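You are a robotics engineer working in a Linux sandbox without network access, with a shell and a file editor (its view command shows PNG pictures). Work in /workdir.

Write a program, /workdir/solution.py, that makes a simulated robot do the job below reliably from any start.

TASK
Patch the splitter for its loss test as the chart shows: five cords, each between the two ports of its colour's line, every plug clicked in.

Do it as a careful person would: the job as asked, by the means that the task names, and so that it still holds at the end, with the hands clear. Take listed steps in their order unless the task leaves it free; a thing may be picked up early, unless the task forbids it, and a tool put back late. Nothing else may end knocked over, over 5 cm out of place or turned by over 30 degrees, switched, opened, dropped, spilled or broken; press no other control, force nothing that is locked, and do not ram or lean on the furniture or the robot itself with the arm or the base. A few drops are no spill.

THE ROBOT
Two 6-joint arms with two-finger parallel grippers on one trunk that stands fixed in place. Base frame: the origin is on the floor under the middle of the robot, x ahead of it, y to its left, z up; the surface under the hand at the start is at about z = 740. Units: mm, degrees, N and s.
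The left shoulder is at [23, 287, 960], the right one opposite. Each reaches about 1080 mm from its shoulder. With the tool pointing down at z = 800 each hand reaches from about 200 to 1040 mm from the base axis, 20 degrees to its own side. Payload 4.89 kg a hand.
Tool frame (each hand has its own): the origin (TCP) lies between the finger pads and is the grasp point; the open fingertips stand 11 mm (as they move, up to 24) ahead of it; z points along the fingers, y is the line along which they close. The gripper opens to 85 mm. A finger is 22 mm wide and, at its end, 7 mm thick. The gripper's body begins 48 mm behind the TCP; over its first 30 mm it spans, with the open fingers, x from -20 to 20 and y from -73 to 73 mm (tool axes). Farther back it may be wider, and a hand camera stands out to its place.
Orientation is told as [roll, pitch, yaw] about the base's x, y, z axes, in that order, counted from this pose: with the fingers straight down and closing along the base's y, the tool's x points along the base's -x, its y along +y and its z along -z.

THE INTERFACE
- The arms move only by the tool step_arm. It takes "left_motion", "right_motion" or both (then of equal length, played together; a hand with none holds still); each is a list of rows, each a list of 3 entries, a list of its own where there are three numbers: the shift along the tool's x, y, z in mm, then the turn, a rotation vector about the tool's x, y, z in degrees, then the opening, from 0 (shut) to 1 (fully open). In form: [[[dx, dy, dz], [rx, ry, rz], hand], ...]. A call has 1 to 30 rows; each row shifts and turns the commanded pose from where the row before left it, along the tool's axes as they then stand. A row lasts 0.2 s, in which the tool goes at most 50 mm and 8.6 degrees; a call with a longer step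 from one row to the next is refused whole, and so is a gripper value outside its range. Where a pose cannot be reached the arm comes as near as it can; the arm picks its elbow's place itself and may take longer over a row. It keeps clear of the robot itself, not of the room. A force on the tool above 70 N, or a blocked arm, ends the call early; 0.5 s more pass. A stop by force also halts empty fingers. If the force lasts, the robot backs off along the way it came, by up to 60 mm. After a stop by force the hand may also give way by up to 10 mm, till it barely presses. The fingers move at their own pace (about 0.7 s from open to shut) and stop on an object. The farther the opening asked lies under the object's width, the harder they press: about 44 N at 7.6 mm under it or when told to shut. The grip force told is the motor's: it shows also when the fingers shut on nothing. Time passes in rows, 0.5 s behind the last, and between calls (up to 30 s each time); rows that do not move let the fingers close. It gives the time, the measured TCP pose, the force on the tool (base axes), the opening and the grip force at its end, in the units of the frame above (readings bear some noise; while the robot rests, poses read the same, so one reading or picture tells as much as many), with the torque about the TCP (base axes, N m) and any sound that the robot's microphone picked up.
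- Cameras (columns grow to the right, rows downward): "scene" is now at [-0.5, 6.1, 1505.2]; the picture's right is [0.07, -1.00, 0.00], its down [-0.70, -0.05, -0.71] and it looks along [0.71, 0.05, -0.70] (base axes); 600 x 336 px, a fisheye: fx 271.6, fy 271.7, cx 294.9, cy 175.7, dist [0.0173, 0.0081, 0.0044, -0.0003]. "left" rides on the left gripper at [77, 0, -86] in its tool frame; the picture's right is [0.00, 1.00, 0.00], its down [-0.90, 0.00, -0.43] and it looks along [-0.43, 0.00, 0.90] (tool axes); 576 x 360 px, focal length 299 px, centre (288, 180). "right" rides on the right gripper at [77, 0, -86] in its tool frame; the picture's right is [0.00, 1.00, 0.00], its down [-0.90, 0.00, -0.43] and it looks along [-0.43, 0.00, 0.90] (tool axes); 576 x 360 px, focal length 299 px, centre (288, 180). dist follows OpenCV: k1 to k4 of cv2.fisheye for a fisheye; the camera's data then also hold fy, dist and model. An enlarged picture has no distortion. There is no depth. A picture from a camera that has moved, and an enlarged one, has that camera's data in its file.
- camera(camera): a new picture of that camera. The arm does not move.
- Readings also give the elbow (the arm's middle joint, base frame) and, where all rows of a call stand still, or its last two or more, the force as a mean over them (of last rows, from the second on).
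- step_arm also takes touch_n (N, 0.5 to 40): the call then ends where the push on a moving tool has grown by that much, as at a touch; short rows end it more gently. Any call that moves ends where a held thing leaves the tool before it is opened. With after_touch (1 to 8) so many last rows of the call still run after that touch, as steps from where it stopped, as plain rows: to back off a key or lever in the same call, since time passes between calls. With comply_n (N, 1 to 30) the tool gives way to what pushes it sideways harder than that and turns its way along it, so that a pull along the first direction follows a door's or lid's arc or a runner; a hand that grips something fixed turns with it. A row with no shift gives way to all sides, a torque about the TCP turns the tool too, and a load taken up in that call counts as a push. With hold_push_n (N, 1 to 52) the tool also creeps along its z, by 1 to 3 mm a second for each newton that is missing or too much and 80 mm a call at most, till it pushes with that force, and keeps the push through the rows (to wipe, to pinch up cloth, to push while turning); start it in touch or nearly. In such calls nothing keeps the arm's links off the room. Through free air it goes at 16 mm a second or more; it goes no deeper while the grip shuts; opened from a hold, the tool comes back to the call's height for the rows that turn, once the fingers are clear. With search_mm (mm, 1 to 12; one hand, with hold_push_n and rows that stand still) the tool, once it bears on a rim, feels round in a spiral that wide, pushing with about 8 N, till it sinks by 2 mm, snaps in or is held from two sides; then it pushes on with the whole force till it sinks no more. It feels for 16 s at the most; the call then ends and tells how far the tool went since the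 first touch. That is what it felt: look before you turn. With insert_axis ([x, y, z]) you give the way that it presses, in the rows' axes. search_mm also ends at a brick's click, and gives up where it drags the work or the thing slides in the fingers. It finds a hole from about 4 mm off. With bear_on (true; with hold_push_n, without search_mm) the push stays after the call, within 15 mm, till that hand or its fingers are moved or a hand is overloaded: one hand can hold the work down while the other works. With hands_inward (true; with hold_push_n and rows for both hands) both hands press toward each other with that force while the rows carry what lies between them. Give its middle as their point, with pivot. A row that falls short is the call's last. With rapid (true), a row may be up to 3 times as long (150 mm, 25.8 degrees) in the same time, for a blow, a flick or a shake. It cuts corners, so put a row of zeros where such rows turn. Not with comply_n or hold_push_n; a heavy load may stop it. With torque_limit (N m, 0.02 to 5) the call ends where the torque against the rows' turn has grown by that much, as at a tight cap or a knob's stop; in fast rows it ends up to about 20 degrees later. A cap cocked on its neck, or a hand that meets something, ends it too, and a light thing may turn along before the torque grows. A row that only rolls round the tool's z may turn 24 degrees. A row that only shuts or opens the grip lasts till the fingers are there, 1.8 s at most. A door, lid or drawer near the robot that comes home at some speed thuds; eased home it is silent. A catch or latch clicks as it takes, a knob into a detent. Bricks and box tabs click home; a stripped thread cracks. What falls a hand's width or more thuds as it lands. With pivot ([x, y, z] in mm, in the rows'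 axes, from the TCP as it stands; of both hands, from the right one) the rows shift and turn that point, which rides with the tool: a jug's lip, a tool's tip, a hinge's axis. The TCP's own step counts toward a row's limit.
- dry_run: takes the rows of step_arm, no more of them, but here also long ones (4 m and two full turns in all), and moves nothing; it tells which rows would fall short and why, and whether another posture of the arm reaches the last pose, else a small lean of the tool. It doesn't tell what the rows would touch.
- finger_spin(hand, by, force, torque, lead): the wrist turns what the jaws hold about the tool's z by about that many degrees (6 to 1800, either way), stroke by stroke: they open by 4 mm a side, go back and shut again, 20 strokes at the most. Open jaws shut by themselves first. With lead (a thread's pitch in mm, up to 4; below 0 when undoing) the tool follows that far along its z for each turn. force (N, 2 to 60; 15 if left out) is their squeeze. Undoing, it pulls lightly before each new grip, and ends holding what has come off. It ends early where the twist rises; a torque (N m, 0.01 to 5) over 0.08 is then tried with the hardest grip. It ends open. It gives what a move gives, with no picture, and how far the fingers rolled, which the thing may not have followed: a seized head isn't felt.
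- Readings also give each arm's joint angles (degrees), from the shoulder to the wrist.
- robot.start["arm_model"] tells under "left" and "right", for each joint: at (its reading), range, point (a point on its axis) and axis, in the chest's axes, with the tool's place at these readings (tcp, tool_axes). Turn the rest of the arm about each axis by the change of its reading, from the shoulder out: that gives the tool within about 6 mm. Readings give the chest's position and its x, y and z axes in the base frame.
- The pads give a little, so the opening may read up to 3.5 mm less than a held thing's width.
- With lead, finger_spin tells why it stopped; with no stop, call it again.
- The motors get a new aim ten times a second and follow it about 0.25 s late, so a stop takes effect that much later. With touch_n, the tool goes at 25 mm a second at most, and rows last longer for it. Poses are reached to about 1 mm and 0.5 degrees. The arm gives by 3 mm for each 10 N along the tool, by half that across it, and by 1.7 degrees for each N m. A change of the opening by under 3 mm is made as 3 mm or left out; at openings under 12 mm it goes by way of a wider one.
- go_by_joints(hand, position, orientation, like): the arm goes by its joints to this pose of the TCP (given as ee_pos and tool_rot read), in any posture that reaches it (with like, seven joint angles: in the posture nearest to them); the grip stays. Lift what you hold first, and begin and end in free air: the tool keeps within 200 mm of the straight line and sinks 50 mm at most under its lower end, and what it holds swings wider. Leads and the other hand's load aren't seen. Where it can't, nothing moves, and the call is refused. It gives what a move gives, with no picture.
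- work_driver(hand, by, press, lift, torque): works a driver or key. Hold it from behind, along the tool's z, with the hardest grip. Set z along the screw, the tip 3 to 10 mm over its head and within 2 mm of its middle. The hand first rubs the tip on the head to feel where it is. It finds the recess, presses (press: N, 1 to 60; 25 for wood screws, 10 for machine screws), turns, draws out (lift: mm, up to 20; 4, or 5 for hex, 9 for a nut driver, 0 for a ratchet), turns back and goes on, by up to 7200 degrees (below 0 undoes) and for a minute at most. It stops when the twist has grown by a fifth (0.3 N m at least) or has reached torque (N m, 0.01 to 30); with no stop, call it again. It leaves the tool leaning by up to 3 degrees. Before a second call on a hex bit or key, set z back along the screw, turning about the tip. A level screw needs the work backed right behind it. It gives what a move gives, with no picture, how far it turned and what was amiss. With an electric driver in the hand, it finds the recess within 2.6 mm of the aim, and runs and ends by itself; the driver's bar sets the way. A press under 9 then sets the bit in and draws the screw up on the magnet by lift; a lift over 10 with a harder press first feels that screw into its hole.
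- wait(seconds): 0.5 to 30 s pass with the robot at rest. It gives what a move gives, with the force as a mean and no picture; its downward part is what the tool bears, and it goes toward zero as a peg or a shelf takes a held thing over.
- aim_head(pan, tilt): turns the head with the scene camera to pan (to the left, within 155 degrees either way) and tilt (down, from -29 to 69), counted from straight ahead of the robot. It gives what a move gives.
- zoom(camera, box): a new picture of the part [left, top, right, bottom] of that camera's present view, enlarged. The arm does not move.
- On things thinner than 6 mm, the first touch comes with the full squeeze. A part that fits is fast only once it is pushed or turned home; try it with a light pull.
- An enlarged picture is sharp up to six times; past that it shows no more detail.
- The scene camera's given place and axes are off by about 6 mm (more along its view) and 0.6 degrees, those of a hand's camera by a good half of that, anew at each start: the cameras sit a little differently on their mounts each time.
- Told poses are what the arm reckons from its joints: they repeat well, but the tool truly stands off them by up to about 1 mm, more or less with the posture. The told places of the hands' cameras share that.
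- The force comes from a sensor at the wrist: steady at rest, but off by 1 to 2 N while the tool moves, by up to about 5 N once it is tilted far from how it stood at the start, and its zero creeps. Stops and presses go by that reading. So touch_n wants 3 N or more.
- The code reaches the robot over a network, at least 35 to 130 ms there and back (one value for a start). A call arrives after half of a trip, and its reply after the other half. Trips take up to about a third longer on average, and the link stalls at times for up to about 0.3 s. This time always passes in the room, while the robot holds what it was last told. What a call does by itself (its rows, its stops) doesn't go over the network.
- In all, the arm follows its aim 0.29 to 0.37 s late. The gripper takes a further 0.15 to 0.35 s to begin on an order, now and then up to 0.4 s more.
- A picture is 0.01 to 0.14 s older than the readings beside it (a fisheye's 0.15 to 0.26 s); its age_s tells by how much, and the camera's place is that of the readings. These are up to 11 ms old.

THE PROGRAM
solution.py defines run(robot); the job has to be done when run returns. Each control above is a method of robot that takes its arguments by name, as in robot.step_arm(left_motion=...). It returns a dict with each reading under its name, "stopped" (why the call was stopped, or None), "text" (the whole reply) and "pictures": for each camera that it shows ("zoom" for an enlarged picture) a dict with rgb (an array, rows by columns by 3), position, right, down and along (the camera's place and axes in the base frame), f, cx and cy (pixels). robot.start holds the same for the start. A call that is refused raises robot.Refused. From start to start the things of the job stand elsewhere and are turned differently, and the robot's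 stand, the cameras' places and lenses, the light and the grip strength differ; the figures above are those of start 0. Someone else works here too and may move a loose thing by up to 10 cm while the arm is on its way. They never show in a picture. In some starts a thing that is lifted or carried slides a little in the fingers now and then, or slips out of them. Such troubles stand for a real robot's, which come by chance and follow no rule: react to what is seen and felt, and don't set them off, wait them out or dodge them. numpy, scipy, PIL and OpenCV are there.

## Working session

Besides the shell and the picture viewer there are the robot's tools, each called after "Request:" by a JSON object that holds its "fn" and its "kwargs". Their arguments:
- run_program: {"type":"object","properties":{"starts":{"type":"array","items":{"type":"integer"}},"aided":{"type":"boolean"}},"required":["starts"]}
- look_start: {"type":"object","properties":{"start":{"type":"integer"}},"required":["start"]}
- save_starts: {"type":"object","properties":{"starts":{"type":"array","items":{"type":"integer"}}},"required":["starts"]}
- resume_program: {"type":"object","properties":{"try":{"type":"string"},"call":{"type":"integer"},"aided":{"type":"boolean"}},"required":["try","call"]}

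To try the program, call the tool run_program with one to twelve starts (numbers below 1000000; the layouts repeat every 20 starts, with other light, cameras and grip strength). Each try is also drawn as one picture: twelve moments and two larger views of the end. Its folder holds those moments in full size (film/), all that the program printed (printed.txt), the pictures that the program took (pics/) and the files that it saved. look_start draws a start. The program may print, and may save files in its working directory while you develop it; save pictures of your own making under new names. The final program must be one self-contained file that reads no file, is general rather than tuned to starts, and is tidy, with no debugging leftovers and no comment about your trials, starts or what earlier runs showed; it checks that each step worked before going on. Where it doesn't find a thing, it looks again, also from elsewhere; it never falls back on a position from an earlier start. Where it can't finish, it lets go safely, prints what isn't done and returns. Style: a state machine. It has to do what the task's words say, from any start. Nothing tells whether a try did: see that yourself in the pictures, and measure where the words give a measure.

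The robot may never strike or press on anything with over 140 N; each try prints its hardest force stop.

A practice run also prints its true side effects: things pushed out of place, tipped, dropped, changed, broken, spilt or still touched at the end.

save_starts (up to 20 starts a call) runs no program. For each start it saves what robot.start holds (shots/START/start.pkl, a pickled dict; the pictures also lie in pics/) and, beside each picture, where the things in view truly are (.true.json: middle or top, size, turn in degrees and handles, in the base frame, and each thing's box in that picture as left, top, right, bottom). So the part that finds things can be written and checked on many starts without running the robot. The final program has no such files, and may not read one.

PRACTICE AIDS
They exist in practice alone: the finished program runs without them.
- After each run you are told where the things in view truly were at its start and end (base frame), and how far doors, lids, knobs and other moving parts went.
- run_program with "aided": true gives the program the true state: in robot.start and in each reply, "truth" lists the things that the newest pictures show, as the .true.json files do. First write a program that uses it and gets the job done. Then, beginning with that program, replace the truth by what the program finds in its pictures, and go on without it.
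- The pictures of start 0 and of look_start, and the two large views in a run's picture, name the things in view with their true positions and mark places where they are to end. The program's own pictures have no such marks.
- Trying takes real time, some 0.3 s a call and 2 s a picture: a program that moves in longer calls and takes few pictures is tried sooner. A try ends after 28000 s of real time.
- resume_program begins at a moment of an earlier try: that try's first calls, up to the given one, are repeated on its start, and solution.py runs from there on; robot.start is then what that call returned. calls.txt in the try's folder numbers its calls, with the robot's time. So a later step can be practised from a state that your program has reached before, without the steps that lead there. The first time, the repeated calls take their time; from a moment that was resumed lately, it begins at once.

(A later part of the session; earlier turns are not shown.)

```bash
cd /workdir && cat src/d_plugs.py; cat dev/hook.py
```

```text
class Plug:
    """Where a plug is: `place` is the middle of its body's back, `axes` its own axes."""

    def __init__(self, colour, place, axes, score=0.0):
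        self.colour, self.place, self.axes, self.score = colour, np.array(place, float), axes, score

    def at(self, along, aside=0.0, above=0.0):
        """The point, or the points, with these coordinates in the plug's own axes."""
        return self.place + np.stack(np.broadcast_arrays(along, aside, above), -1) @ self.axes.T

    @property
    def yaw(self):
        return bearing(self.axes[:, 0])

    @property
    def dip(self):
        """Degrees by which the nose points down."""
        return -math.degrees(math.asin(self.axes[2, 0]))


def colour_masks(view, white, blur=0.7):
    """How surely each pixel has each cord's colour (0 to 1), and whether it is nearly black."""
    tint = np.log((cv2.GaussianBlur(view.rgb, (0, 0), blur) + 6.0) / (white + 6.0)).astype(np.float32)
    red, green, blue = tint[..., 0], tint[..., 1], tint[..., 2]
    rust, gold = red - green, green - blue
    warm = ramp(rust - 0.12 * gold, 0.15, 0.1) * ramp(gold, 0.06, 0.1)
    bright = ramp(red + 0.5 * (red - blue), 0.2, 0.2)
    return {"blue": ramp(blue - red, 0.23, 0.16) * ramp(-gold, 0.04, 0.08),
            "green": ramp(-rust, 0.18, 0.14) * ramp(gold, 0.06, 0.08),
            "yellow": ramp(gold, 0.3, 0.2) * ramp(rust, -0.04, 0.08) * (1.0 - warm) * ramp(red, -1.0, 0.3),
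            "orange": warm * bright,
            "brown": warm * (1.0 - bright),
            "black": ramp(-tint.max(2), 1.35, 0.3)}


def shades_of(colour):
    """The masks in which a colour shows: orange in the shade passes for brown, and the other way round."""
    return ("orange", "brown") if colour in ("orange", "brown") else (colour,)


def boot_radius(along):
    return np.interp(along, *np.array(BOOT_RADII[::-1]).T)


def find_plugs(view, masks, bench, allowed):
    """Plugs that lie on the bench where `allowed(points)` holds, best first."""
    level = UP * (bench + BODY_HALF[1])
    per_mm = view.f / norm(view.on_plane(np.array(view.rgb.shape[1::-1]) / 2.0, level) - view.position)
    depth = cv2.distanceTransform((masks["blue"] > 0.5).astype(np.uint8), cv2.DIST_L2, 3)
    rows, columns = np.nonzero(depth > 2.3 * per_mm)
    seeds = view.on_plane(np.c_[columns, rows], level)
    seeds = seeds[np.unique((seeds[:, :2] / 1.5).round(), axis=0, return_index=True)[1]]
    seeds = seeds[allowed(seeds)][:3000]
    if not len(seeds):
        return []
    slant = (seeds - view.position) / (view.position[2] - level[2]) * [1.0, 1.0, 0.0]

    def share(mask, axes, along, aside, outward=None, height=0.0):
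        points = seeds[:, None] + np.c_[along - BODY_LENGTH / 2, aside] @ axes[:, :2].T
        if outward is not None:
            normals = outward @ axes[:, :2].T
            points = points + np.abs(slant @ normals.T)[..., None] * normals * height
        return view.sample(mask, points).mean(1)

    body = np.mgrid[2:23:4, -3:4:3].reshape(2, -1)
    boot = np.mgrid[-20:-2:3, -1:2:1].reshape(2, -1)
    sides = np.mgrid[2:23:4, -1:2:2].reshape(2, -1)
    necks = np.mgrid[-20:-5:3, -1:2:2].reshape(2, -1)
    scores = []
    yaws = np.arange(0.0, 360.0, 5.0)
    for yaw in yaws:
        axes = euler(0.0, 0.0, yaw)
        inside = share(masks["blue"], axes, *body)
        beside = share(masks["blue"], axes, sides[0], sides[1] * 6.8,
                       np.c_[0 * sides[1], sides[1]], BODY_HALF[1])
        ahead = share(masks["blue"], axes, np.full(3, BODY_LENGTH + 2.5), np.array([-3.0, 0.0, 3.0]),
                      np.tile([1.0, 0.0], (3, 1)), BODY_HALF[1])
        row = []
        for colour in COLOURS:
            filled = share(masks[colour], axes, boot[0], boot[1] * (boot_radius(boot[0]) - 1.5))
            spilt = share(np.maximum(masks[colour], masks["blue"]), axes, necks[0],
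                          necks[1] * (boot_radius(necks[0]) + 2.0), np.c_[0 * necks[1], necks[1]], 1.5)
            row.append(inside * filled - 0.4 * beside - 0.25 * ahead - 0.4 * spilt)
        scores.append(row)
    scores = np.array(scores)
    best = scores.reshape(-1, len(seeds)).max(0)
    plugs = []
    for seed in np.argsort(-best):
        if best[seed] < 0.4:
            break
        yaw, colour = np.unravel_index(scores[:, :, seed].argmax(), scores.shape[:2])
        axes = euler(0.0, 0.0, yaws[yaw])
        plug = Plug(COLOURS[colour], seeds[seed] - axes[:, 0] * BODY_LENGTH / 2, axes, best[seed])
        if not any(overlaps(plug, other) for other in plugs):
            plugs.append(plug)
    return plugs


def overlaps(plug, other):
    """Whether the middle of one plug's body falls within the other plug."""
    along, aside, _ = (plug.at(BODY_LENGTH / 2) - other.place) @ other.axes
    return -BOOT_LENGTH < along < BODY_LENGTH + 3.0 and abs(aside) < 6.5


def block(back, front, half):
    return np.array([[x, y * half[0], z * half[1]] for x in (back, front) for y in (-1, 1) for z in (-1, 1)])


def rings(radii):
    angles = np.arange(12) * math.pi / 6
    return np.vstack([np.c_[np.full(12, x), r * np.cos(angles), r * np.sin(angles)] for x, r in radii])


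BLUE_PARTS = (block(0.0, BODY_LENGTH - NOSE_LENGTH, BODY_HALF),
              block(BODY_LENGTH - NOSE_LENGTH, BODY_LENGTH, NOSE_HALF))
BOOT_PARTS = (rings(BOOT_RADII), rings(((-BOOT_LENGTH, CORD_RADIUS), (-BOOT_LENGTH - 9.0, CORD_RADIUS))))
TAIL_ROOM = rings(((0.0, 5.5), (-BOOT_LENGTH, 4.5), (-BOOT_LENGTH - 26.0, 9.0)))    # holds its boot and cord


def outline_distance(view, parts, plug, pixels):
    """How far pixels lie outside the outline of convex parts of a plug, in mm."""
    distances = []
    for part in parts:
        shown = view.project(plug.place + part @ plug.axes.T)
        hull = shown[cv2.convexHull(shown.astype(np.float32), returnPoints=False).ravel()]
        edges = np.roll(hull, -1, 0) - hull
        normals = np.c_[edges[:, 1], -edges[:, 0]] / (np.linalg.norm(edges, axis=1)[:, None] + 1e-9)
        distances.append((pixels @ normals.T - (hull * normals).sum(1)).max(1))
    return np.min(distances, 0) * view.local(plug.place)[2] / view.f


def fit_plug(shots, guess, slack):
    """Fits a plug's outline to (view, masks) pairs, starting from `guess`.

    `slack` tells how far the plug may be from the guess: mm along the base's axes, then
    degrees about its own. The result's score is the share of the outline that agrees.
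    """
    def posed(x):
        return Plug(guess.colour, guess.place + x[:3], guess.axes @ turn(x[3:6]))

    def gather(view, masks, plug, band):
        shown = view.project(plug.place + np.vstack(BLUE_PARTS + BOOT_PARTS[:1]) @ plug.axes.T)
        per_mm = view.f / view.local(plug.place)[2]
        low = np.clip(shown.min(0) - band * per_mm, 0, view.rgb.shape[1::-1]).astype(int)
        high = np.clip(shown.max(0) + band * per_mm, 0, view.rgb.shape[1::-1]).astype(int)
        step = max(1, round(per_mm * band / 7.0))
        pixels = np.mgrid[low[0]:high[0]:step, low[1]:high[1]:step].reshape(2, -1).T
        near = np.minimum(np.abs(outline_distance(view, BLUE_PARTS, plug, pixels)),
                          np.abs(outline_distance(view, BOOT_PARTS[:1], plug, pixels))) < band
        pixels = pixels[near]
        seen = {name: mask[pixels[:, 1], pixels[:, 0]] for name, mask in masks.items()}
        own = sum(seen[colour] for colour in shades_of(guess.colour))
        others = sum(seen[colour] for colour in COLOURS) - own - seen["blue"] * (guess.colour != "blue")
        hidden = np.maximum(others, seen["black"] * (1.0 - seen["blue"]))
        return view, pixels, seen["blue"], own, np.clip(1.0 - hidden, 0.0, 1.0)

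    def misfit(x, samples, softness):
        plug = posed(x)
        parts = []
        for view, pixels, blue, own, weight in samples:
            body = ramp(x[6] - outline_distance(view, BLUE_PARTS, plug, pixels), 0.0, softness)
            boot = ramp(x[6] - outline_distance(view, BOOT_PARTS, plug, pixels), 0.0, softness)
            if guess.colour == "blue":
                parts.append((np.maximum(body, boot) - blue) * weight)
                continue
            if (view.position - plug.place) @ plug.axes[:, 0] < 0.0:
                body = body * (1.0 - boot)
            else:
                boot = boot * (1.0 - body)
            parts += [(body - blue) * weight, (boot - own) * weight]
        return np.concatenate(parts)

    x = np.zeros(7)
    for band, softness in ((5.0, 4.0), (2.5, 1.6), (1.3, 0.6)):
        samples = [gather(view, masks, posed(x), band) for view, masks in shots]
        count = sum(len(sample[1]) for sample in samples)
        if count < 50:
            return posed(x)
        spread = np.append(slack, 0.2)
        x = least_squares(lambda x: np.concatenate([misfit(x, samples, softness) * math.sqrt(2000.0 / count),
                                                    x / spread]),
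                          x, x_scale=[1, 1, 1, 5, 3, 2, 0.3], max_nfev=15).x
    plug = posed(x)
    wrong = (np.abs(misfit(x, samples, 0.6)) > 0.6).sum()
    plug.score = 1.0 - 2.0 * wrong / max(sum(sample[4].sum() for sample in samples), 1.0)
    return plug


def top_edges(view, plug):
    """Edges across the top of a plug, as (places along it, rise of blue there, change of colour)."""
    along = np.arange(-14.0, 42.0, 0.04)
    strip = view.sample(view.rgb, plug.at(along[:, None], np.linspace(-2.8, 2.8, 41), BODY_HALF[1]))
    slope = 15.0 * ndimage.gaussian_filter1d(np.sqrt(strip.mean(1)), 6.0, axis=0, order=1)
    change = np.linalg.norm(slope, axis=1)
    edges = (change == ndimage.maximum_filter1d(change, 49)) & (change > 0.2)
    return along[edges], slope[edges, 2], change[edges]


def find_top_face(view, guess):
    """Pixels on the rear, nose, right and left edge of a held plug's top face; or None."""
    along, rise, change = top_edges(view, guess)
    faces = [(min(rise[rear], change[nose]) + 0.2 * rise[rear] - change[rear + 1:nose].max(initial=0.0),
              along[rear], along[nose])
             for rear in np.flatnonzero((along < 12.0) & (rise > 0.0))
             for nose in np.flatnonzero(np.abs(along - along[rear] - 22.0) < 9.0)]
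    if not faces or max(faces)[0] < 0.1:
        return None
    _, rear, nose = max(faces)
    waist, aside = rear + np.linspace(0.25, 0.65, 41) * (nose - rear), np.arange(-7.0, 7.0, 0.02)
    section = view.sample(view.rgb[..., 2], guess.at(waist[:, None], aside, BODY_HALF[1])).mean(0)
    slope = ndimage.gaussian_filter1d(section, 8.0, order=1)
    right, left = aside[np.argmax(slope * (aside < -2.0))], aside[np.argmin(slope * (aside > 2.0))]
    middle = (right + left) / 2.0
    return view.project(guess.at([rear, nose, waist.mean(), waist.mean()], [middle, middle, right, left],
                                 BODY_HALF[1]))


def fit_held(view, guess, face, slack, noise, bias=0.0):
    """Shifts and tilts `guess` till its top face shows at the pixels `face`.

    The face's place, length, width and middle are compared, less `bias`. Returns the plug and
    what is left over of these four measures.
    """
    def posed(x):
        return Plug(guess.colour, guess.at(*x[:3]), guess.axes @ turn([0.0, x[3], 0.0]))

    def measures(pixels):
        return np.array([pixels[0, 1], pixels[1, 1] - pixels[0, 1], pixels[2, 0] - pixels[3, 0],
                         pixels[2:, 0].mean()]) * view.local(guess.place)[2] / view.f

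    def misfit(x):
        edges = posed(x).at(TOP_FACE[0] * np.array([0.0, 1.0, 0.45, 0.45]),
                            TOP_FACE[1] * np.array([0.0, 0.0, -1.0, 1.0]), BODY_HALF[1])
        return measures(face) - measures(view.project(edges))

    x = least_squares(lambda x: np.concatenate([(misfit(x) - bias) / noise, x / slack]), np.zeros(4)).x
    return posed(x), misfit(x)


def standing_out(view, masks, home):
    """By how many mm the plug in a port stands out from `home`; None if no such plug is there."""
    along, rise, _ = top_edges(view, home)
    rear = max(zip(rise[along < 3.0], along[along < 3.0]), default=(0.0, 0.0))[1]
    boot = home.at(rear + np.arange(-20.0, -2.0)[:, None], np.array([-1.0, 0.0, 1.0]), 1.5)
    own = sum(masks[colour] for colour in shades_of(home.colour))
    return -rear if view.sample(own, boot).mean() > 0.35 else None


def cords_across(shots, plug, along):
    """For places along a plug's line: whether other cords lie or hang over or close beside it."""
    places, aside, height = np.meshgrid(along, np.arange(-9.0, 9.1), np.arange(-2.0, 48.0, 3.0), indexing="ij")
    points = (plug.at(places, aside) + height[..., None] * UP).reshape(len(along), -1, 3)
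    seen = []
    for view, masks in shots:
        pixels = view.project(points).reshape(-1, 2)
        body = outline_distance(view, BLUE_PARTS, plug, pixels).reshape(points.shape[:2]) < 1.5
        boot = outline_distance(view, (TAIL_ROOM,), plug, pixels).reshape(points.shape[:2]) < 0.0
        hidden = view.sample(masks["black"], points, 1.0) * ~(body | boot)
        kin = {plug.colour} | ({"orange", "brown"} if plug.colour in ("orange", "brown", "yellow") else set())
        seen.append([np.maximum(view.sample(masks[colour], points), hidden)
                     * ~((body | boot) & (colour in kin or colour == "blue")) for colour in COLOURS])
    return (np.min(seen, 0).max(0) > 0.6).sum(1) >= 3


def cord_course(first, second):
    """The likely course of the cord between two plugs, plugs included, seen from above."""
    tails = np.array([first.at(-BOOT_LENGTH), second.at(-BOOT_LENGTH)])
    t = np.linspace(0.0, 1.0, 60)[:, None]
    for bow in np.arange(10.0, CORD_LENGTH, 10.0):
        course = ((1 - t) ** 3 * tails[0] + 3 * (1 - t) ** 2 * t * first.at(-BOOT_LENGTH - bow)
                  + 3 * (1 - t) * t ** 2 * second.at(-BOOT_LENGTH - bow) + t ** 3 * tails[1])
        if np.linalg.norm(np.diff(course, axis=0), axis=1).sum() >= CORD_LENGTH:
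            break
    along = np.arange(-BOOT_LENGTH, BODY_LENGTH + 1.0, 6.0)
    return np.vstack([course, first.at(along), second.at(along)]) * FLAT


def towed(plug, leader):
    """Where a loose plug ends up once the plug at the cord's other end has gone to `leader`."""
    way = (plug.at(-BOOT_LENGTH) - leader.at(-BOOT_LENGTH)) * FLAT
    excess = norm(way) - 0.88 * CORD_LENGTH
    if excess <= 0.0:
        return plug
    return Plug(plug.colour, plug.place - way / norm(way) * excess, plug.axes)


def plug_corners(plug):
    """Points along the upper edges of a plug."""
    along = np.arange(-BOOT_LENGTH, BODY_LENGTH + 1.0, 4.0)[:, None]
    radius = np.where(along < 0.0, boot_radius(along), BODY_HALF[0])
    return plug.at(along, radius * [-1.0, 0.0, 1.0], np.minimum(radius, BODY_HALF[1])).reshape(-1, 3)


def fouls(tips, yaw, points, margin):
    """Whether a gripper that comes down to `tips`, pointing down, meets any of the points."""
    along, aside, height = ((np.reshape(points, (-1, 3)) - tips) @ euler(0.0, 0.0, yaw)).T
    heights, lengths, widths = GRIPPER_OUTLINE.T
    return bool(np.any((height > 0.0) & (np.abs(along) < np.interp(height, heights, lengths) + margin)
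                       & (np.abs(aside) < np.interp(height, heights, widths) + margin)))


import pickle as _pk, time as _time
_last = {}
def _r(v, n=1): return np.round(np.array(v, float), n).tolist()
def _truth(colour, near):
    tr = [t for t in _last.get('truth', []) if t['name'] == colour + ' cord plug']
    if not tr: return None
    return min(tr, key=lambda t: norm(np.array(t['centre']) - near))
def _ts(t): return '' if t is None else f"T {t['centre']} y{wrap(t['yaw'] + 90):.0f} t{t['tilt']} {t['foot_top_z']}"
class _Spy:
    def __init__(s, r): s._r = r; s.start = r.start; s.Refused = r.Refused; s.n = _BASE
    def __getattr__(s, k):
        def call(**kw):
            o = getattr(s._r, k)(**kw); s.n += 1; _last['n'] = s.n
            if 'pictures' in o and o['pictures']: _last['truth'] = o.get('truth', [])
            if 'clock' in o: _last['t'] = o['clock']
            for l in o.get('text', '').split('\n'):
                if l.startswith('heard') and 'snap' not in l: print('   !', s.n, l)
            st = o.get('stopped')
            if st and not ('touch_n' in kw and kw['touch_n'] == TOUCH and 'push' in st + 'push' and 'left the' not in st): print('   !', s.n, st[:150])
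            return o
        return call
def _wrap(name, before=None, after=None):
    orig = getattr(Job, name)
    def f(self, *a):
        if before: before(self, *a)
        out = None
        try:
            out = orig(self, *a); return out
        finally:
            if after: after(self, out, *a)
    f.__name__ = name
    setattr(Job, name, f)
def _save(self):
    print('--- call', _last.get('n'), 't', _last.get('t'))
    d = {k: v for k, v in self.__dict__.items() if k in ('ports', 'yaw', 'chart', 'done', 'head_mount', 'depth', 'bench')}
    d['hands'] = [{k: getattr(h, k) for k in ('mount', 'white', 'ports', 'bench', 'posture', 'camera_place', 'camera_axes')} for h in self.hands]
    _pk.dump(d, open(f"state_{_last['n']:04d}.pkl", 'wb'))
_wrap('look', _save)
_wrap('solve_ports', None, lambda s, o, h, *a: print('ports', h.side, _r(h.mount, 2), [_r(h.ports[p][0]) for p in (0, 1, 6) if p in h.ports], [len(x[2]) for x in h.sightings], 'z', _r(a[0][0, 2] - PORT_HEIGHT)))
_wrap('search', lambda s: print('SEARCH', [(p.colour, _r(p.place[:2], 0), round(p.yaw), round(float(p.score), 2)) for p in s.loose]))
_wrap('choose', None, lambda s, o: o and print('>>>', s.plug.colour, PORT_NAMES[s.port], s.hand.side, 'at a', round(s.ahead(s.plug.place)), 'r', round(275 - s.aside(s.plug.place)), 'minscore', round(float(min(p.score for p in s.loose)), 2)))
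_wrap('inspect', None, lambda s, o: print('  fit', _r(s.plug.at(2.0)), 'y', round(s.plug.yaw), 'dip', round(s.plug.dip), 's', round(float(s.plug.score), 2), _ts(_truth(s.plug.colour, s.plug.place)), 'way', s.entry, s.grip_at))
_wrap('grasp', None, lambda s, o: print('  grasp', _last['n'], 'tips', _r(s.hand.tips - s.hand.bench), 'op', s.hand.opening, o and o.__name__))
def _seen(s, o):
    t = _truth(s.held.colour, s.hand.place)
    print('  held', _last['n'], o, _r(s.held.place), 'p', round(s.levelling_pitch(), 1), '' if t is None else f"T {_r((np.array(t['centre']) - s.hand.place) @ s.hand.axes + [2, 0, 0])} t{t['tilt']}")
_wrap('see_held', None, _seen)
_wrap('press_home', None, lambda s, o: print('  press', _last['n'], o, ' '.join(f'{d:.1f}/{f:.0f}' for d, f in s.trail), 'end', _r(s.hand.in_room(s.held).at(BODY_LENGTH) - s.hand.ports[s.port][0]), _r(s.hand.force)))
_wrap('lay_down', None, lambda s, o: print('  laid', _last['n'], _r(s.hand.place, 0)))
_so = standing_out
def standing_out(v, m, home):
    out = _so(v, m, home); print('  out', home.colour, None if out is None else round(out, 1), end=';'); return out
_BASE = 0
def run(robot):
    spy = _Spy(robot)
    if _RESUME:
        s0 = _pk.load(open(_RESUME.rsplit('/', 1)[0] + '/start.pkl', 'rb'))
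        spy.start = {**s0, **{k: v for k, v in robot.start.items() if k != 'pictures' and 'joint' not in k}}
    else: s0 = dict(robot.start)
    _pk.dump(s0, open('start.pkl', 'wb'))
    job = Job(spy)
    if _RESUME:
        d = _pk.load(open(_RESUME, 'rb'))
        for h, hd in zip(job.hands, d.pop('hands')): h.__dict__.update(hd); h.grip = STRADDLE / FULL_OPENING
        job.__dict__.update(d)
        job.head = View(robot.camera(camera='scene')['pictures']['scene'])
        job.survey = job.look
    job.run()
_RESUME = None
```

```bash
cd /workdir && sed -n 290,388p src/f_job.py
```

```text
        for hand in self.hands:
            spot = self.free_spot([hand], self.spot(60.0, 120.0 * hand.sign), self.yaw)
            hand.grip = STRADDLE / FULL_OPENING
            level = (self.yaw, 0.0, 0.0)
            hand.follow([(self.above(spot, 150.0), level), (self.above(spot, TIP_AHEAD + 14.0), level)], 30.0)
            felt = hand.feel_down(self.bench - 3.0)
            self.park(hand)
            if abs(felt - self.bench) > 3.0:
                raise Setback(f"the {hand.side} hand did not meet the bench where it should be")
            self.solve_ports(hand, self.ports * FLAT + (felt + PORT_HEIGHT) * UP, 0.3)
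            hand.bench = felt
        self.merge_ports()
        return self.look

    # ---- states: one plug after the other

    def look(self):
        """Finds the loose plugs with the head."""
        if len(self.done) == len(PORT_NAMES):
            return self.verify
        self.idle_rounds, self.rounds = self.idle_rounds + 1, self.rounds + 1
        if self.idle_rounds > PATIENCE or self.rounds > 6 * PATIENCE:
            return self.finish
        self.scan_bench()
        self.keep_best(plug for shot in self.shots for plug in self.find_loose(*shot)
                       if not any(plug.colour == other.colour and overlaps(plug, other) for other in self.phantoms))
        sure = sum(plug.score > 0.7 for plug in self.loose)
        return self.choose if sure + len(self.done) == len(PORT_NAMES) else self.search

    def search(self):
        """Looks from above, with the hands' cameras, for plugs that the head does not make out."""
        found = list(self.loose)
        for hand in self.hands:
            for aside in (300.0, 100.0):
                target = self.spot(130.0, aside * hand.sign)
                place = self.spot(110.0 + 40.0 * (self.idle_rounds % 2), aside * hand.sign, 230.0)
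                hand.go(hand.within_reach(place), (self.yaw, 0.0, 0.0))
                found += self.find_loose(*self.hand_shot(hand, target, 1.3))
            self.park(hand)
        self.keep_best(found)
        return self.choose

    def assign_ports(self):
        """{port: plug} for the loose plugs, such that no cord has to cross itself."""
        ends = {}
        for colour, pair in self.chart.items():
            plugs = [plug for plug in self.loose if plug.colour == colour]
            free = [port for port in pair if port not in self.done]
            if len(plugs) == 2:
                left = plugs[0].axes[:, 1] + plugs[1].axes[:, 1] + 0.5 * heading(self.yaw + 90.0)
                plugs.sort(key=lambda plug: -plug.place @ left)
            elif plugs:
                free.sort(key=lambda port: norm(self.ports[port] - plugs[0].place))
            ends.update(zip(free, plugs))
        return ends

    def choose(self):
        """Picks the next plug so that cords and plugged plugs get least in the way of the rest."""
        ends = self.assign_ports()
        if not ends:
            raise Setback("no loose plug is to be seen")

        def pose(port, taken):
            if port in taken or port not in ends:
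                return self.seated(port)
            mate = self.partner(port)
            return towed(ends[port], self.seated(mate)) if mate in taken else ends[port]

        @functools.cache
        def hindrance(port, colour, taken):
            plug, pair = pose(port, taken), self.chart[colour]
            if port in pair:
                mate = self.partner(port)
                if mate in taken or mate not in ends:
                    return 0.0
                drag = norm(pose(mate, {port}).place - ends[mate].place)
                crossing = self.aside(self.ports[port]) - self.aside(ends[mate].place)
                return drag / 200.0 + 2.0 * ramp(crossing * np.sign(port - mate), -25.0, 40.0)
            gap = np.linalg.norm(cord_course(*(pose(end, taken) for end in pair)) - plug.place * FLAT, axis=1).min()
            plugged = [plug_corners(self.seated(end)) for end in pair if end in taken or end in self.done]
            return (math.exp(-(gap / 18.0) ** 2) + 0.3 * math.exp(-(gap / 45.0) ** 2)
                    + 3.0 * fouls(self.above(plug.place, 1.0), plug.yaw, plugged, 5.0))

        def step_cost(port, taken):
            own = self.chart[self.colour_of(port)]
            return (sum(hindrance(port, colour, taken.intersection(own + pair)) for colour, pair in self.chart.items())
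                    + rest_cost(taken | {port}))

        @functools.cache
        def rest_cost(taken):
            return min((step_cost(port, taken) for port in ends if port not in taken), default=0.0)

        options = []
        for port, plug in ends.items():
            cost = step_cost(port, frozenset()) + 0.7 * self.tries_at(plug) + 3.0 * (plug.score < 0.7)
            options += [(cost + 0.2 * (not self.serves(hand, port)) - 1e-4 * hand.spare_reach(plug.place), port, hand)
                        for hand in self.hands if self.reaches(hand, plug.place)]
        if not options:
            raise Setback("no loose plug is within reach")
```

```bash
cd /workdir && cat runs/014_start40/printed.txt | cut -c1-260; ls runs/014_start40 | head -30
```

```text
Chart: yellow LASER to IN, blue 1 to A, orange 2 to B, green 3 to C, brown 4 to D
ports left [0.93, -0.98, -4.94, 0.2, 0.39, 0.2] [[845.7, 150.6, 787.7], [845.7, 22.6, 787.6]] [1, 5, 4, 5, 3, 2, 1] z 740.0
ports right [2.59, -0.61, 0.78, 0.18, -0.17, 0.43] [[847.2, 21.2, 787.6], [847.1, -232.7, 787.4]] [4, 5, 5, 4, 2, 3, 2, 3] z 740.0
ports left [0.94, -1.14, -4.76, 0.21, 0.39, 0.2] [[845.8, 150.7, 787.3], [845.7, 22.6, 787.3]] [1, 5, 4, 5, 3, 2, 1] z 739.5
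ports right [2.59, -0.58, 0.73, 0.17, -0.17, 0.43] [[847.2, 21.2, 787.7], [847.1, -232.7, 787.5]] [4, 5, 5, 4, 2, 3, 2, 3] z 739.8
--- call 48 t 70.5
>>> green C right at a 40 r 352 minscore 0.96
  fit [803.7, -201.3, 743.7] y 9 dip 0 s 0.98 T [802.0, -201.0, 744.0] y9 t90 [740.0, 748.0] way 0.5 0.5
  held 61 True [0.2, -0.3, 22.4] p -3.8 T [2.1, 0.1, 22.2] t90
  grasp 61 tips 1.2 op 9.1 carry
  held 64 True [0.1, -0.1, 22.6] p -3.6 T [3.2, 0.4, 22.0] t86
  press 78 True -0.2/-1 1.3/1 2.3/3 3.5/6 5.3/9 7.1/9 9.2/9 9.4/13 9.4/19 10.4/23 12.3/23 end [12.2, 0.5, -0.4] [-2.8, 2.2, 1.4]
The green plug is in C.
--- call 80 t 117.0
>>> brown D right at a 44 r 247 minscore 0.95
  fit [799.5, -95.6, 743.6] y 20 dip -3 s 0.96 T [797.0, -96.0, 744.0] y20 t90 [740.0, 748.0] way 0.5 0.5
  held 96 True [-0.1, -0.7, 22.3] p -3.2 T [2.2, -0.2, 22.0] t90
  grasp 96 tips 1.0 op 9.1 carry
  held 99 True [-0.3, 0.0, 22.3] p -2.8 T [2.4, 0.6, 21.7] t86
  press 110 True 3.2/-2 3.2/3 4.2/7 5.8/8 7.6/8 9.1/9 9.3/16 9.3/21 end [9.3, 0.5, -0.3] [-2.9, 0.2, -1.3]
The brown plug is in D.
--- call 112 t 174.1
>>> green 3 right at a 49 r 301 minscore 0.95
  fit [795.4, -149.7, 743.7] y 20 dip 0 s 0.96 T [793.0, -150.0, 744.0] y20 t90 [740.0, 748.0] way 0.5 0.5
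  held 125 True [0.2, -0.5, 22.6] p -3.6 T [3.1, 0.6, 22.3] t90
  grasp 125 tips 1.3 op 9.1 carry
  held 128 True [0.1, -0.1, 22.4] p -3.1 T [2.9, 0.3, 21.8] t86
  press 142 True 0.5/-1 1.2/2 2.3/6 3.2/8 4.0/12 5.2/17 8.7/13 9.7/16 9.8/22 11.0/23 13.0/25 end [13.0, 0.1, -0.5] [-2.4, 3.0, -3.0]
The green plug is in 3.
--- call 144 t 221.6
>>> blue A right at a 124 r 313 minscore 0.92
  fit [718.6, -160.4, 743.7] y 17 dip 0 s 0.96 T [716.0, -161.0, 744.0] y17 t90 [740.0, 748.0] way 15.5 0.5
  held 161 True [0.9, -0.5, 23.8] p 2.9 T [3.7, -0.4, 23.5] t92
  grasp 161 tips 3.2 op 9.1 carry
  held 164 True [0.7, -0.5, 23.9] p 2.9 T [3.5, -0.5, 23.4] t92
  press 180 True 1.4/-1 1.6/6 2.6/9 3.4/12 4.3/15 4.9/19 8.2/17 9.2/19 10.6/19 11.5/30 end [11.3, -0.0, -0.3] [-0.2, 3.1, -5.1]
The blue plug is in A.
--- call 182 t 274.8
>>> brown 4 right at a 70 r 213 minscore 0.94
  fit [774.3, -62.7, 743.7] y 60 dip 0 s 0.96 T [773.0, -64.0, 744.0] y60 t90 [740.0, 748.0] way -27.0 -27.0
  grasp 196 tips 1.1 op 5.5 move_aside
  laid 201 [757.0, -196.0, 766.0]
--- call 201 t 307.4
>>> blue 1 right at a 126 r 263 minscore 0.97
  fit [720.6, -110.9, 743.7] y 45 dip 0 s 0.98 T [719.0, -112.0, 744.0] y45 t90 [740.0, 748.0] way 0.5 0.5
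  held 217 True [0.3, -0.3, 21.5] p 0.5 T [2.6, -0.3, 21.3] t90
  grasp 217 tips 1.0 op 9.7 carry
  held 220 True [-0.4, -0.7, 22.4] p 2.9 T [2.6, -0.3, 22.5] t92
  press 237 True 0.1/-1 0.8/2 2.5/4 3.9/7 4.9/10 6.9/8 9.2/9 9.6/17 9.9/21 10.9/22 12.4/25 end [12.5, -0.3, -0.7] [-2.2, 2.5, 0.2]
The blue plug is in 1.
--- call 239 t 363.5
SEARCH [('orange', [775.0, 121.0], -20, 0.99), ('yellow', [744.0, 79.0], -10, 0.99), ('orange', [792.0, 170.0], -15, 0.99), ('yellow', [736.0, 28.0], -10, 0.9)]
>>> brown 4 right at a 61 r 304 minscore 0.99
  fit [784.2, -155.2, 743.7] y 25 dip 0 s 0.97 T [782.0, -156.0, 744.0] y25 t90 [740.0, 748.0] way 0.5 0.5
  held 262 True [0.2, -0.3, 21.7] p 0.3 T [2.3, 0.1, 21.5] t90
  grasp 262 tips 1.2 op 9.1 carry
  held 265 True [-0.5, -0.4, 21.5] p 0.9 T [2.5, -0.2, 21.1] t90
  press 278 True 3.3/-1 3.3/3 3.4/8 4.7/11 7.2/9 9.2/11 9.5/15 9.5/21 11.1/23 12.4/25 end [12.3, 0.1, -0.4] [-4.5, -0.5, -0.5]
The brown plug is in 4.
--- call 280 t 431.6
>>> orange B right at a 72 r 29 minscore 0.97
  fit [773.4, 119.9, 743.7] y -18 dip 0 s 0.93 T [771.0, 120.0, 744.0] y-18 t90 [740.0, 748.0] way 0.5 0.5
  held 296 True [1.0, -0.0, 21.7] p 1.6 T [3.5, 0.3, 21.4] t90
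  grasp 296 tips 1.1 op 9.1 carry
  held 300 True [0.5, -0.2, 21.3] p 1.5 T [3.0, 0.3, 21.0] t91
  press 314 True 2.0/-1 2.0/3 2.3/8 3.7/13 3.9/16 5.2/20 8.1/17 9.2/21 9.8/24 10.9/25 12.3/23 end [12.2, 0.3, -0.7] [-9.3, 2.4, 2.2]
The orange plug is in B.
--- call 316 t 498.4
SEARCH [('orange', [732.0, 83.0], 85, 0.99), ('yellow', [736.0, 27.0], -10, 0.67)]
>>> orange 2 left at a 119 r 68 minscore 0.47
  fit [725.1, 83.9, 749.4] y 84 dip -1 s 0.95 T [726.0, 82.0, 750.0] y84 t90 [745.0, 755.0] way 15.5 0.5
  held 340 True [12.0, 1.3, 16.1] p 0.4 T [13.5, 0.4, 15.0] t87
  grasp 340 tips 1.0 op 9.1 move_aside
  laid 346 [771.0, -5.0, 765.0]
--- call 346 t 550.0
>>> orange 2 right at a 71 r 162 minscore 0.9
  fit [773.0, -12.4, 743.7] y 39 dip 0 s 0.92 T [771.0, -13.0, 745.0] y39 t87 [740.0, 750.0] way 0.5 0.5
  held 362 True [0.0, -0.4, 21.8] p -0.2 T [1.8, 0.1, 21.5] t89
  grasp 362 tips 1.1 op 9.1 carry
  held 365 True [-0.3, -0.3, 22.1] p 0.0 T [2.6, 0.4, 21.6] t89
  press 379 True -0.0/-0 1.5/2 2.4/5 3.9/8 4.9/12 7.8/8 9.2/11 9.3/17 10.0/23 10.9/24 12.3/26 end [12.3, 0.3, -1.2] [-2.9, 2.6, -1.6]
The orange plug is in 2.
--- call 381 t 600.9
>>> yellow LASER left at a 104 r 85 minscore 0.94
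  fit [740.4, 65.8, 743.3] y -10 dip 0 s 0.95 T [740.0, 65.0, 744.0] y-10 t90 [740.0, 748.0] way 0.5 0.5
  held 397 True [0.2, 0.3, 21.3] p 0.4 T [1.0, -0.2, 20.8] t90
  grasp 397 tips 0.8 op 9.7 carry
  held 400 True [0.0, 0.6, 21.4] p 0.3 T [0.8, -0.4, 20.6] t90
  press 415 True -0.1/-2 0.3/2 1.4/6 2.5/10 3.4/13 4.5/17 6.8/15 8.6/16 8.9/22 10.3/22 12.1/24 end [12.1, 0.1, -0.9] [-2.3, -0.1, -0.4]
The yellow plug is in LASER.
--- call 417 t 653.1
>>> yellow IN left at a 108 r 124 minscore 1.0
  fit [735.3, 27.6, 743.3] y -31 dip 0 s 0.92 T [735.0, 27.0, 744.0] y-31 t90 [740.0, 748.0] way 0.5 0.5
  held 430 True [-7.5, -0.6, 21.5] p -15.5 T [0.5, -0.1, 21.0] t90
  grasp 430 tips 1.0 op 9.1 move_aside
  laid 435 [739.0, 70.0, 766.0]
--- call 435 t 679.5
>>> yellow IN left at a 102 r 81 minscore 1.0
  fit [741.6, 69.6, 743.3] y -32 dip 0 s 0.95 T [741.0, 69.0, 744.0] y-31 t90 [740.0, 748.0] way 0.5 0.5
  held 451 True [1.0, 0.2, 21.9] p 2.4 T [1.5, -0.4, 21.1] t90
  grasp 451 tips 1.1 op 9.1 carry
  held 454 True [0.5, 0.4, 21.7] p -0.4 T [1.2, -0.8, 20.8] t90
  press 467 True 1.7/-1 1.8/6 2.9/8 3.8/12 4.5/16 6.4/15 8.8/15 9.2/21 10.6/24 11.9/23 end [11.9, -0.2, -0.5] [-3.6, -2.5, 0.3]
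The yellow plug is in IN.
--- call 469 t 732.1
  out yellow 0.4;  out yellow 0.2;  out blue -0.4;  out orange -0.6;  out green -0.6;  out brown -0.6;  out blue 0.1;  out orange 0.3;  out green -0.6;  out brown 0.1;Done: all five cords are patched.
calls.txt
film
film.png
pics
printed.txt
solution.py
start.pkl
state_0048.pkl
state_0080.pkl
state_0112.pkl
state_0144.pkl
state_0182.pkl
state_0201.pkl
state_0239.pkl
state_0280.pkl
state_0316.pkl
state_0346.pkl
state_0381.pkl
state_0417.pkl
state_0435.pkl
state_0469.pkl
```

```bash
cd /workdir && cat runs/014_start41/printed.txt | cut -c1-260
```

```text
Chart: yellow LASER to IN, blue 1 to A, orange 2 to B, green 3 to C, brown 4 to D
ports left [0.86, -1.54, -1.68, -0.31, 0.31, 0.1] [[647.2, 300.4, 788.6], [646.4, 172.1, 789.0]] [1, 5, 4, 5, 3, 2, 1] z 740.0
ports right [2.81, -1.02, 1.38, 0.4, -0.41, 0.39] [[647.2, 170.2, 787.3], [646.9, -83.5, 787.1]] [4, 5, 5, 4, 2, 3, 2, 3] z 740.0
ports left [0.88, -2.12, -0.97, -0.29, 0.3, 0.11] [[646.8, 300.4, 787.8], [646.3, 172.1, 788.0]] [1, 5, 4, 5, 3, 2, 1] z 740.0
ports right [2.8, -0.85, 1.12, 0.39, -0.41, 0.39] [[647.2, 170.2, 787.6], [646.9, -83.5, 787.5]] [4, 5, 5, 4, 2, 3, 2, 3] z 739.8
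--- call 48 t 60.9
>>> green C right at a 94 r 452 minscore 0.95
  fit [551.4, -151.2, 743.6] y -30 dip 0 s 0.95 T [550.0, -149.0, 744.0] y-30 t90 [740.0, 748.0] way 0.5 0.5
  held 60 True [0.7, -0.7, 21.4] p 1.5 T [3.0, -0.2, 21.2] t90
  grasp 60 tips 0.9 op 9.6 carry
  held 63 True [0.8, -1.0, 21.6] p 0.2 T [2.7, 0.6, 21.2] t90
  press 79 True -0.7/-0 -0.3/3 1.3/6 2.0/11 2.6/13 3.8/17 4.4/21 8.2/15 8.7/20 8.8/26 end [8.8, -0.1, -0.0] [-2.6, 2.1, 0.5]
The green plug is in C.
--- call 81 t 104.7
>>> brown D right at a 60 r 246 minscore 0.94
  fit [585.6, 53.0, 743.1] y -2 dip -3 s 0.92 T [584.0, 54.0, 744.0] y-2 t90 [740.0, 748.0] way 0.5 0.5
  held 95 True [-0.5, -0.9, 22.4] p 0.8 T [2.0, 1.0, 21.4] t90
  grasp 95 tips 1.1 op 9.1 carry
  held 98 True [-0.2, -1.0, 22.3] p 1.0 T [2.2, 0.3, 21.6] t90
  press 112 True 3.4/-1 3.4/5 4.2/8 6.5/8 8.9/8 9.3/12 9.3/18 9.6/23 end [9.5, -0.0, -0.5] [-4.9, 1.9, 0.0]
The brown plug is in D.
--- call 114 t 164.2
>>> brown 4 left at a 66 r 202 minscore 0.97
  fit [580.3, 97.8, 743.8] y 56 dip 0 s 0.98 T [580.0, 96.0, 744.0] y56 t90 [740.0, 748.0] way 0.5 0.5
  held 129 True [0.3, 0.9, 22.0] p 0.5 T [2.8, 0.5, 21.6] t90
  grasp 129 tips 1.1 op 9.1 carry
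  held 132 True [1.0, 0.9, 21.5] p 1.0 T [2.5, 0.3, 21.8] t90
  press 145 True 2.1/0 2.0/6 2.3/9 4.0/12 4.8/17 5.1/20 9.2/14 9.5/17 9.6/22 9.9/29 end [9.9, 0.2, -0.3] [-4.8, -3.1, -0.5]
The brown plug is in 4.
--- call 147 t 211.7
>>> blue 1 left at a 65 r -228 minscore 0.78
  fit [579.7, 527.8, 743.7] y 175 dip 0 s 0.78 T [540.0, -10.0, 744.0] y1 t90 [740.0, 748.0] way 0.5 0.5
Setback: the blue plug is not where it was seen
--- call 153 t 222.9
>>> blue 1 right at a 120 r 310 minscore 0.74
  fit [542.1, -11.2, 743.6] y 1 dip 0 s 0.95 T [540.0, -10.0, 744.0] y1 t90 [740.0, 748.0] way 18.5 0.5
  held 168 True [0.2, -0.7, 21.7] p 0.3 T [2.8, 0.2, 21.4] t90
  grasp 168 tips 1.1 op 9.1 carry
   ! 169 stopped in row 14 (right hand): the force on the tool changed by as much as was asked; the commanded pose now lies on the row's line, as far along as 
Setback: the right hand did not get to [577. 122. 826.]: stopped in row 14 (right hand): the force on the tool changed by as much as was asked; the commanded pose now lies on the row's line, as far along as the tool got
  laid 174 [572.0, 89.0, 768.0]
--- call 174 t 262.2
>>> blue 1 left at a 74 r 214 minscore 0.94
  fit [573.0, 87.3, 743.8] y 14 dip 0 s 0.97 T [571.0, 86.0, 745.0] y14 t87 [739.0, 751.0] way 0.5 0.5
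  held 187 True [0.1, 0.8, 21.8] p -2.0 T [2.9, 0.5, 20.5] t86
  grasp 187 tips 1.0 op 9.6 carry
  held 190 True [-0.0, 1.1, 21.7] p -1.7 T [2.4, 0.1, 20.1] t87
  press 207 True 1.0/0 2.4/4 3.1/6 3.9/9 5.1/12 5.7/17 6.1/21 9.2/19 10.4/23 10.8/27 11.5/31 end [11.6, 0.3, -1.1] [-3.0, -0.1, -4.4]
The blue plug is in 1.
--- call 209 t 311.9
>>> green 3 right at a 70 r 405 minscore 0.99
  fit [577.4, -106.0, 743.6] y -35 dip 0 s 0.95 T [576.0, -104.0, 744.0] y-35 t91 [740.0, 749.0] way -15.0 -15.0
  grasp 221 tips 1.1 op 7.2 move_aside
  laid 226 [547.0, -171.0, 766.0]
--- call 226 t 337.8
>>> blue A right at a 111 r 442 minscore 0.96
  fit [535.5, -142.4, 743.6] y -43 dip 0 s 0.98 T [534.0, -140.0, 745.0] y-42 t88 [740.0, 750.0] way 0.5 0.5
  held 242 True [0.9, -0.6, 23.5] p 1.1 T [3.5, 0.6, 22.2] t89
  grasp 242 tips 2.9 op 9.6 carry
  held 245 True [1.0, -1.1, 22.9] p -1.1 T [3.5, 0.1, 22.3] t88
  press 260 True 2.1/1 2.2/5 2.6/8 3.7/11 5.0/15 8.2/11 9.1/15 9.2/20 9.4/26 end [9.3, -0.3, -0.4] [-5.3, 2.1, -0.4]
The blue plug is in A.
--- call 262 t 389.7
>>> green 3 right at a 74 r 470 minscore 0.97
  fit [574.1, -169.7, 743.6] y -89 dip 0 s 0.91 T [574.0, -167.0, 744.0] y-89 t90 [740.0, 748.0] way 0.5 0.5
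Setback: the fingers have no room round the green plug
--- call 270 t 399.6
>>> orange B right at a 70 r -25 minscore 0.99
  fit [575.4, 321.2, 743.6] y -15 dip 0 s 0.95 T [573.0, 323.0, 744.0] y-15 t90 [740.0, 748.0] way 0.5 0.5
  held 286 True [0.5, -0.9, 21.7] p 2.1 T [2.7, -0.1, 21.4] t90
  grasp 286 tips 1.1 op 9.1 carry
  held 290 True [0.3, -0.9, 21.5] p 0.4 T [2.0, 0.4, 20.8] t90
  press 303 True 0.2/-1 0.9/3 2.0/6 2.4/9 3.4/13 4.0/16 4.9/21 8.9/16 9.1/21 9.3/26 end [9.4, 0.1, 0.2] [-6.4, -1.0, 0.7]
The orange plug is in B.
--- call 305 t 468.1
>>> yellow LASER left at a 106 r 71 minscore 0.97
  fit [539.0, 227.1, 744.8] y 12 dip -5 s 0.94 T [538.0, 226.0, 744.0] y12 t93 [739.0, 750.0] way 0.5 0.5
  held 321 True [0.4, 0.9, 21.0] p 4.0 T [1.3, 0.5, 21.6] t93
  grasp 321 tips 1.1 op 9.6 carry
  held 324 True [0.5, 0.7, 20.5] p 4.3 T [1.7, 0.5, 21.2] t93
  press 342 True -1.0/0 0.1/4 1.2/7 2.2/10 2.9/14 3.4/17 4.0/20 7.3/18 7.7/23 7.9/27 8.6/31 10.9/25 12.3/40 end [11.8, -0.4, 0.6] [-0.3, 2.1, -3.3]
The yellow plug is in LASER.
--- call 344 t 519.9
>>> orange 2 left at a 117 r 100 minscore 0.76
  fit [527.9, 198.5, 744.8] y 85 dip 5 s 0.9 T [528.0, 196.0, 746.0] y86 t84 [739.0, 752.0] way 0.5 0.5
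  held 359 True [-0.7, 0.3, 20.4] p -5.3 T [2.9, -0.1, 19.4] t84
  grasp 359 tips 0.9 op 9.1 carry
  held 362 True [0.8, 0.8, 20.4] p -4.8 T [2.7, 0.9, 19.9] t84
  press 377 True 3.1/1 3.0/3 3.4/8 4.6/12 5.0/15 8.1/13 10.0/14 10.0/20 10.1/25 end [10.2, -0.1, -0.7] [-4.2, -2.3, -1.7]
The orange plug is in 2.
--- call 379 t 571.0
>>> yellow IN left at a 92 r 126 minscore 0.95
  fit [552.2, 173.5, 743.8] y -28 dip 0 s 0.94 T [551.0, 174.0, 744.0] y-28 t90 [740.0, 748.0] way 0.5 0.5
  held 392 True [-4.8, 0.6, 21.7] p -9.4 T [0.9, 0.2, 21.4] t90
  grasp 392 tips 0.9 op 9.1 carry
  held 395 True [-4.1, 0.9, 26.2] p 5.3 T [1.6, 0.7, 21.1] t90
Setback: the yellow plug has moved in the fingers
  laid 401 [567.0, 216.0, 767.0]
--- call 401 t 603.4
>>> yellow IN left at a 73 r 83 minscore 0.96
  fit [570.9, 216.2, 743.8] y -4 dip 0 s 0.95 T [570.0, 216.0, 744.0] y-4 t90 [740.0, 748.0] way 0.5 0.5
  held 414 True [0.2, 1.1, 21.7] p 0.7 T [1.6, -0.1, 21.4] t90
  grasp 414 tips 0.9 op 9.1 carry
  held 417 True [0.4, 0.7, 21.6] p 0.9 T [2.3, 0.7, 21.2] t90
  press 432 True 1.6/1 1.8/6 2.1/9 3.3/11 4.2/16 6.8/14 8.9/14 9.2/21 9.2/27 end [9.2, -0.0, -0.1] [-2.7, 0.0, 1.0]
The yellow plug is in IN.
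--- call 434 t 647.9
>>> green 3 right at a 74 r 470 minscore 0.96
  fit [574.3, -169.7, 743.6] y -89 dip 0 s 0.91 T [574.0, -167.0, 744.0] y-89 t90 [740.0, 748.0] way 0.5 0.5
Setback: the fingers have no room round the green plug
--- call 442 t 657.6
>>> green 3 right at a 74 r 469 minscore 0.95
  fit [573.9, -169.8, 743.6] y -89 dip 0 s 0.91 T [574.0, -167.0, 744.0] y-89 t90 [740.0, 748.0] way 0.5 0.5
Setback: the fingers have no room round the green plug
--- call 450 t 667.7
>>> green 3 right at a 74 r 470 minscore 0.96
  fit [574.2, -169.7, 743.6] y -89 dip 0 s 0.9 T [574.0, -167.0, 744.0] y-89 t90 [740.0, 748.0] way 0.5 0.5
Setback: the fingers have no room round the green plug
--- call 458 t 677.8
>>> green 3 right at a 73 r 471 minscore 0.93
  fit [574.4, -169.8, 743.6] y -90 dip 0 s 0.9 T [574.0, -167.0, 744.0] y-89 t90 [740.0, 748.0] way 0.5 0.5
Setback: the fingers have no room round the green plug
--- call 466 t 688.0
>>> green 3 right at a 74 r 469 minscore 0.96
  fit [573.8, -169.8, 743.6] y -89 dip 0 s 0.92 T [574.0, -167.0, 744.0] y-89 t90 [740.0, 748.0] way 0.5 0.5
Setback: the fingers have no room round the green plug
--- call 474 t 698.2
>>> green 3 right at a 74 r 470 minscore 0.96
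  fit [574.1, -169.5, 743.6] y -89 dip 0 s 0.9 T [574.0, -167.0, 744.0] y-89 t90 [740.0, 748.0] way 0.5 0.5
Setback: the fingers have no room round the green plug
--- call 482 t 708.2
Not done: green plug into 3
```

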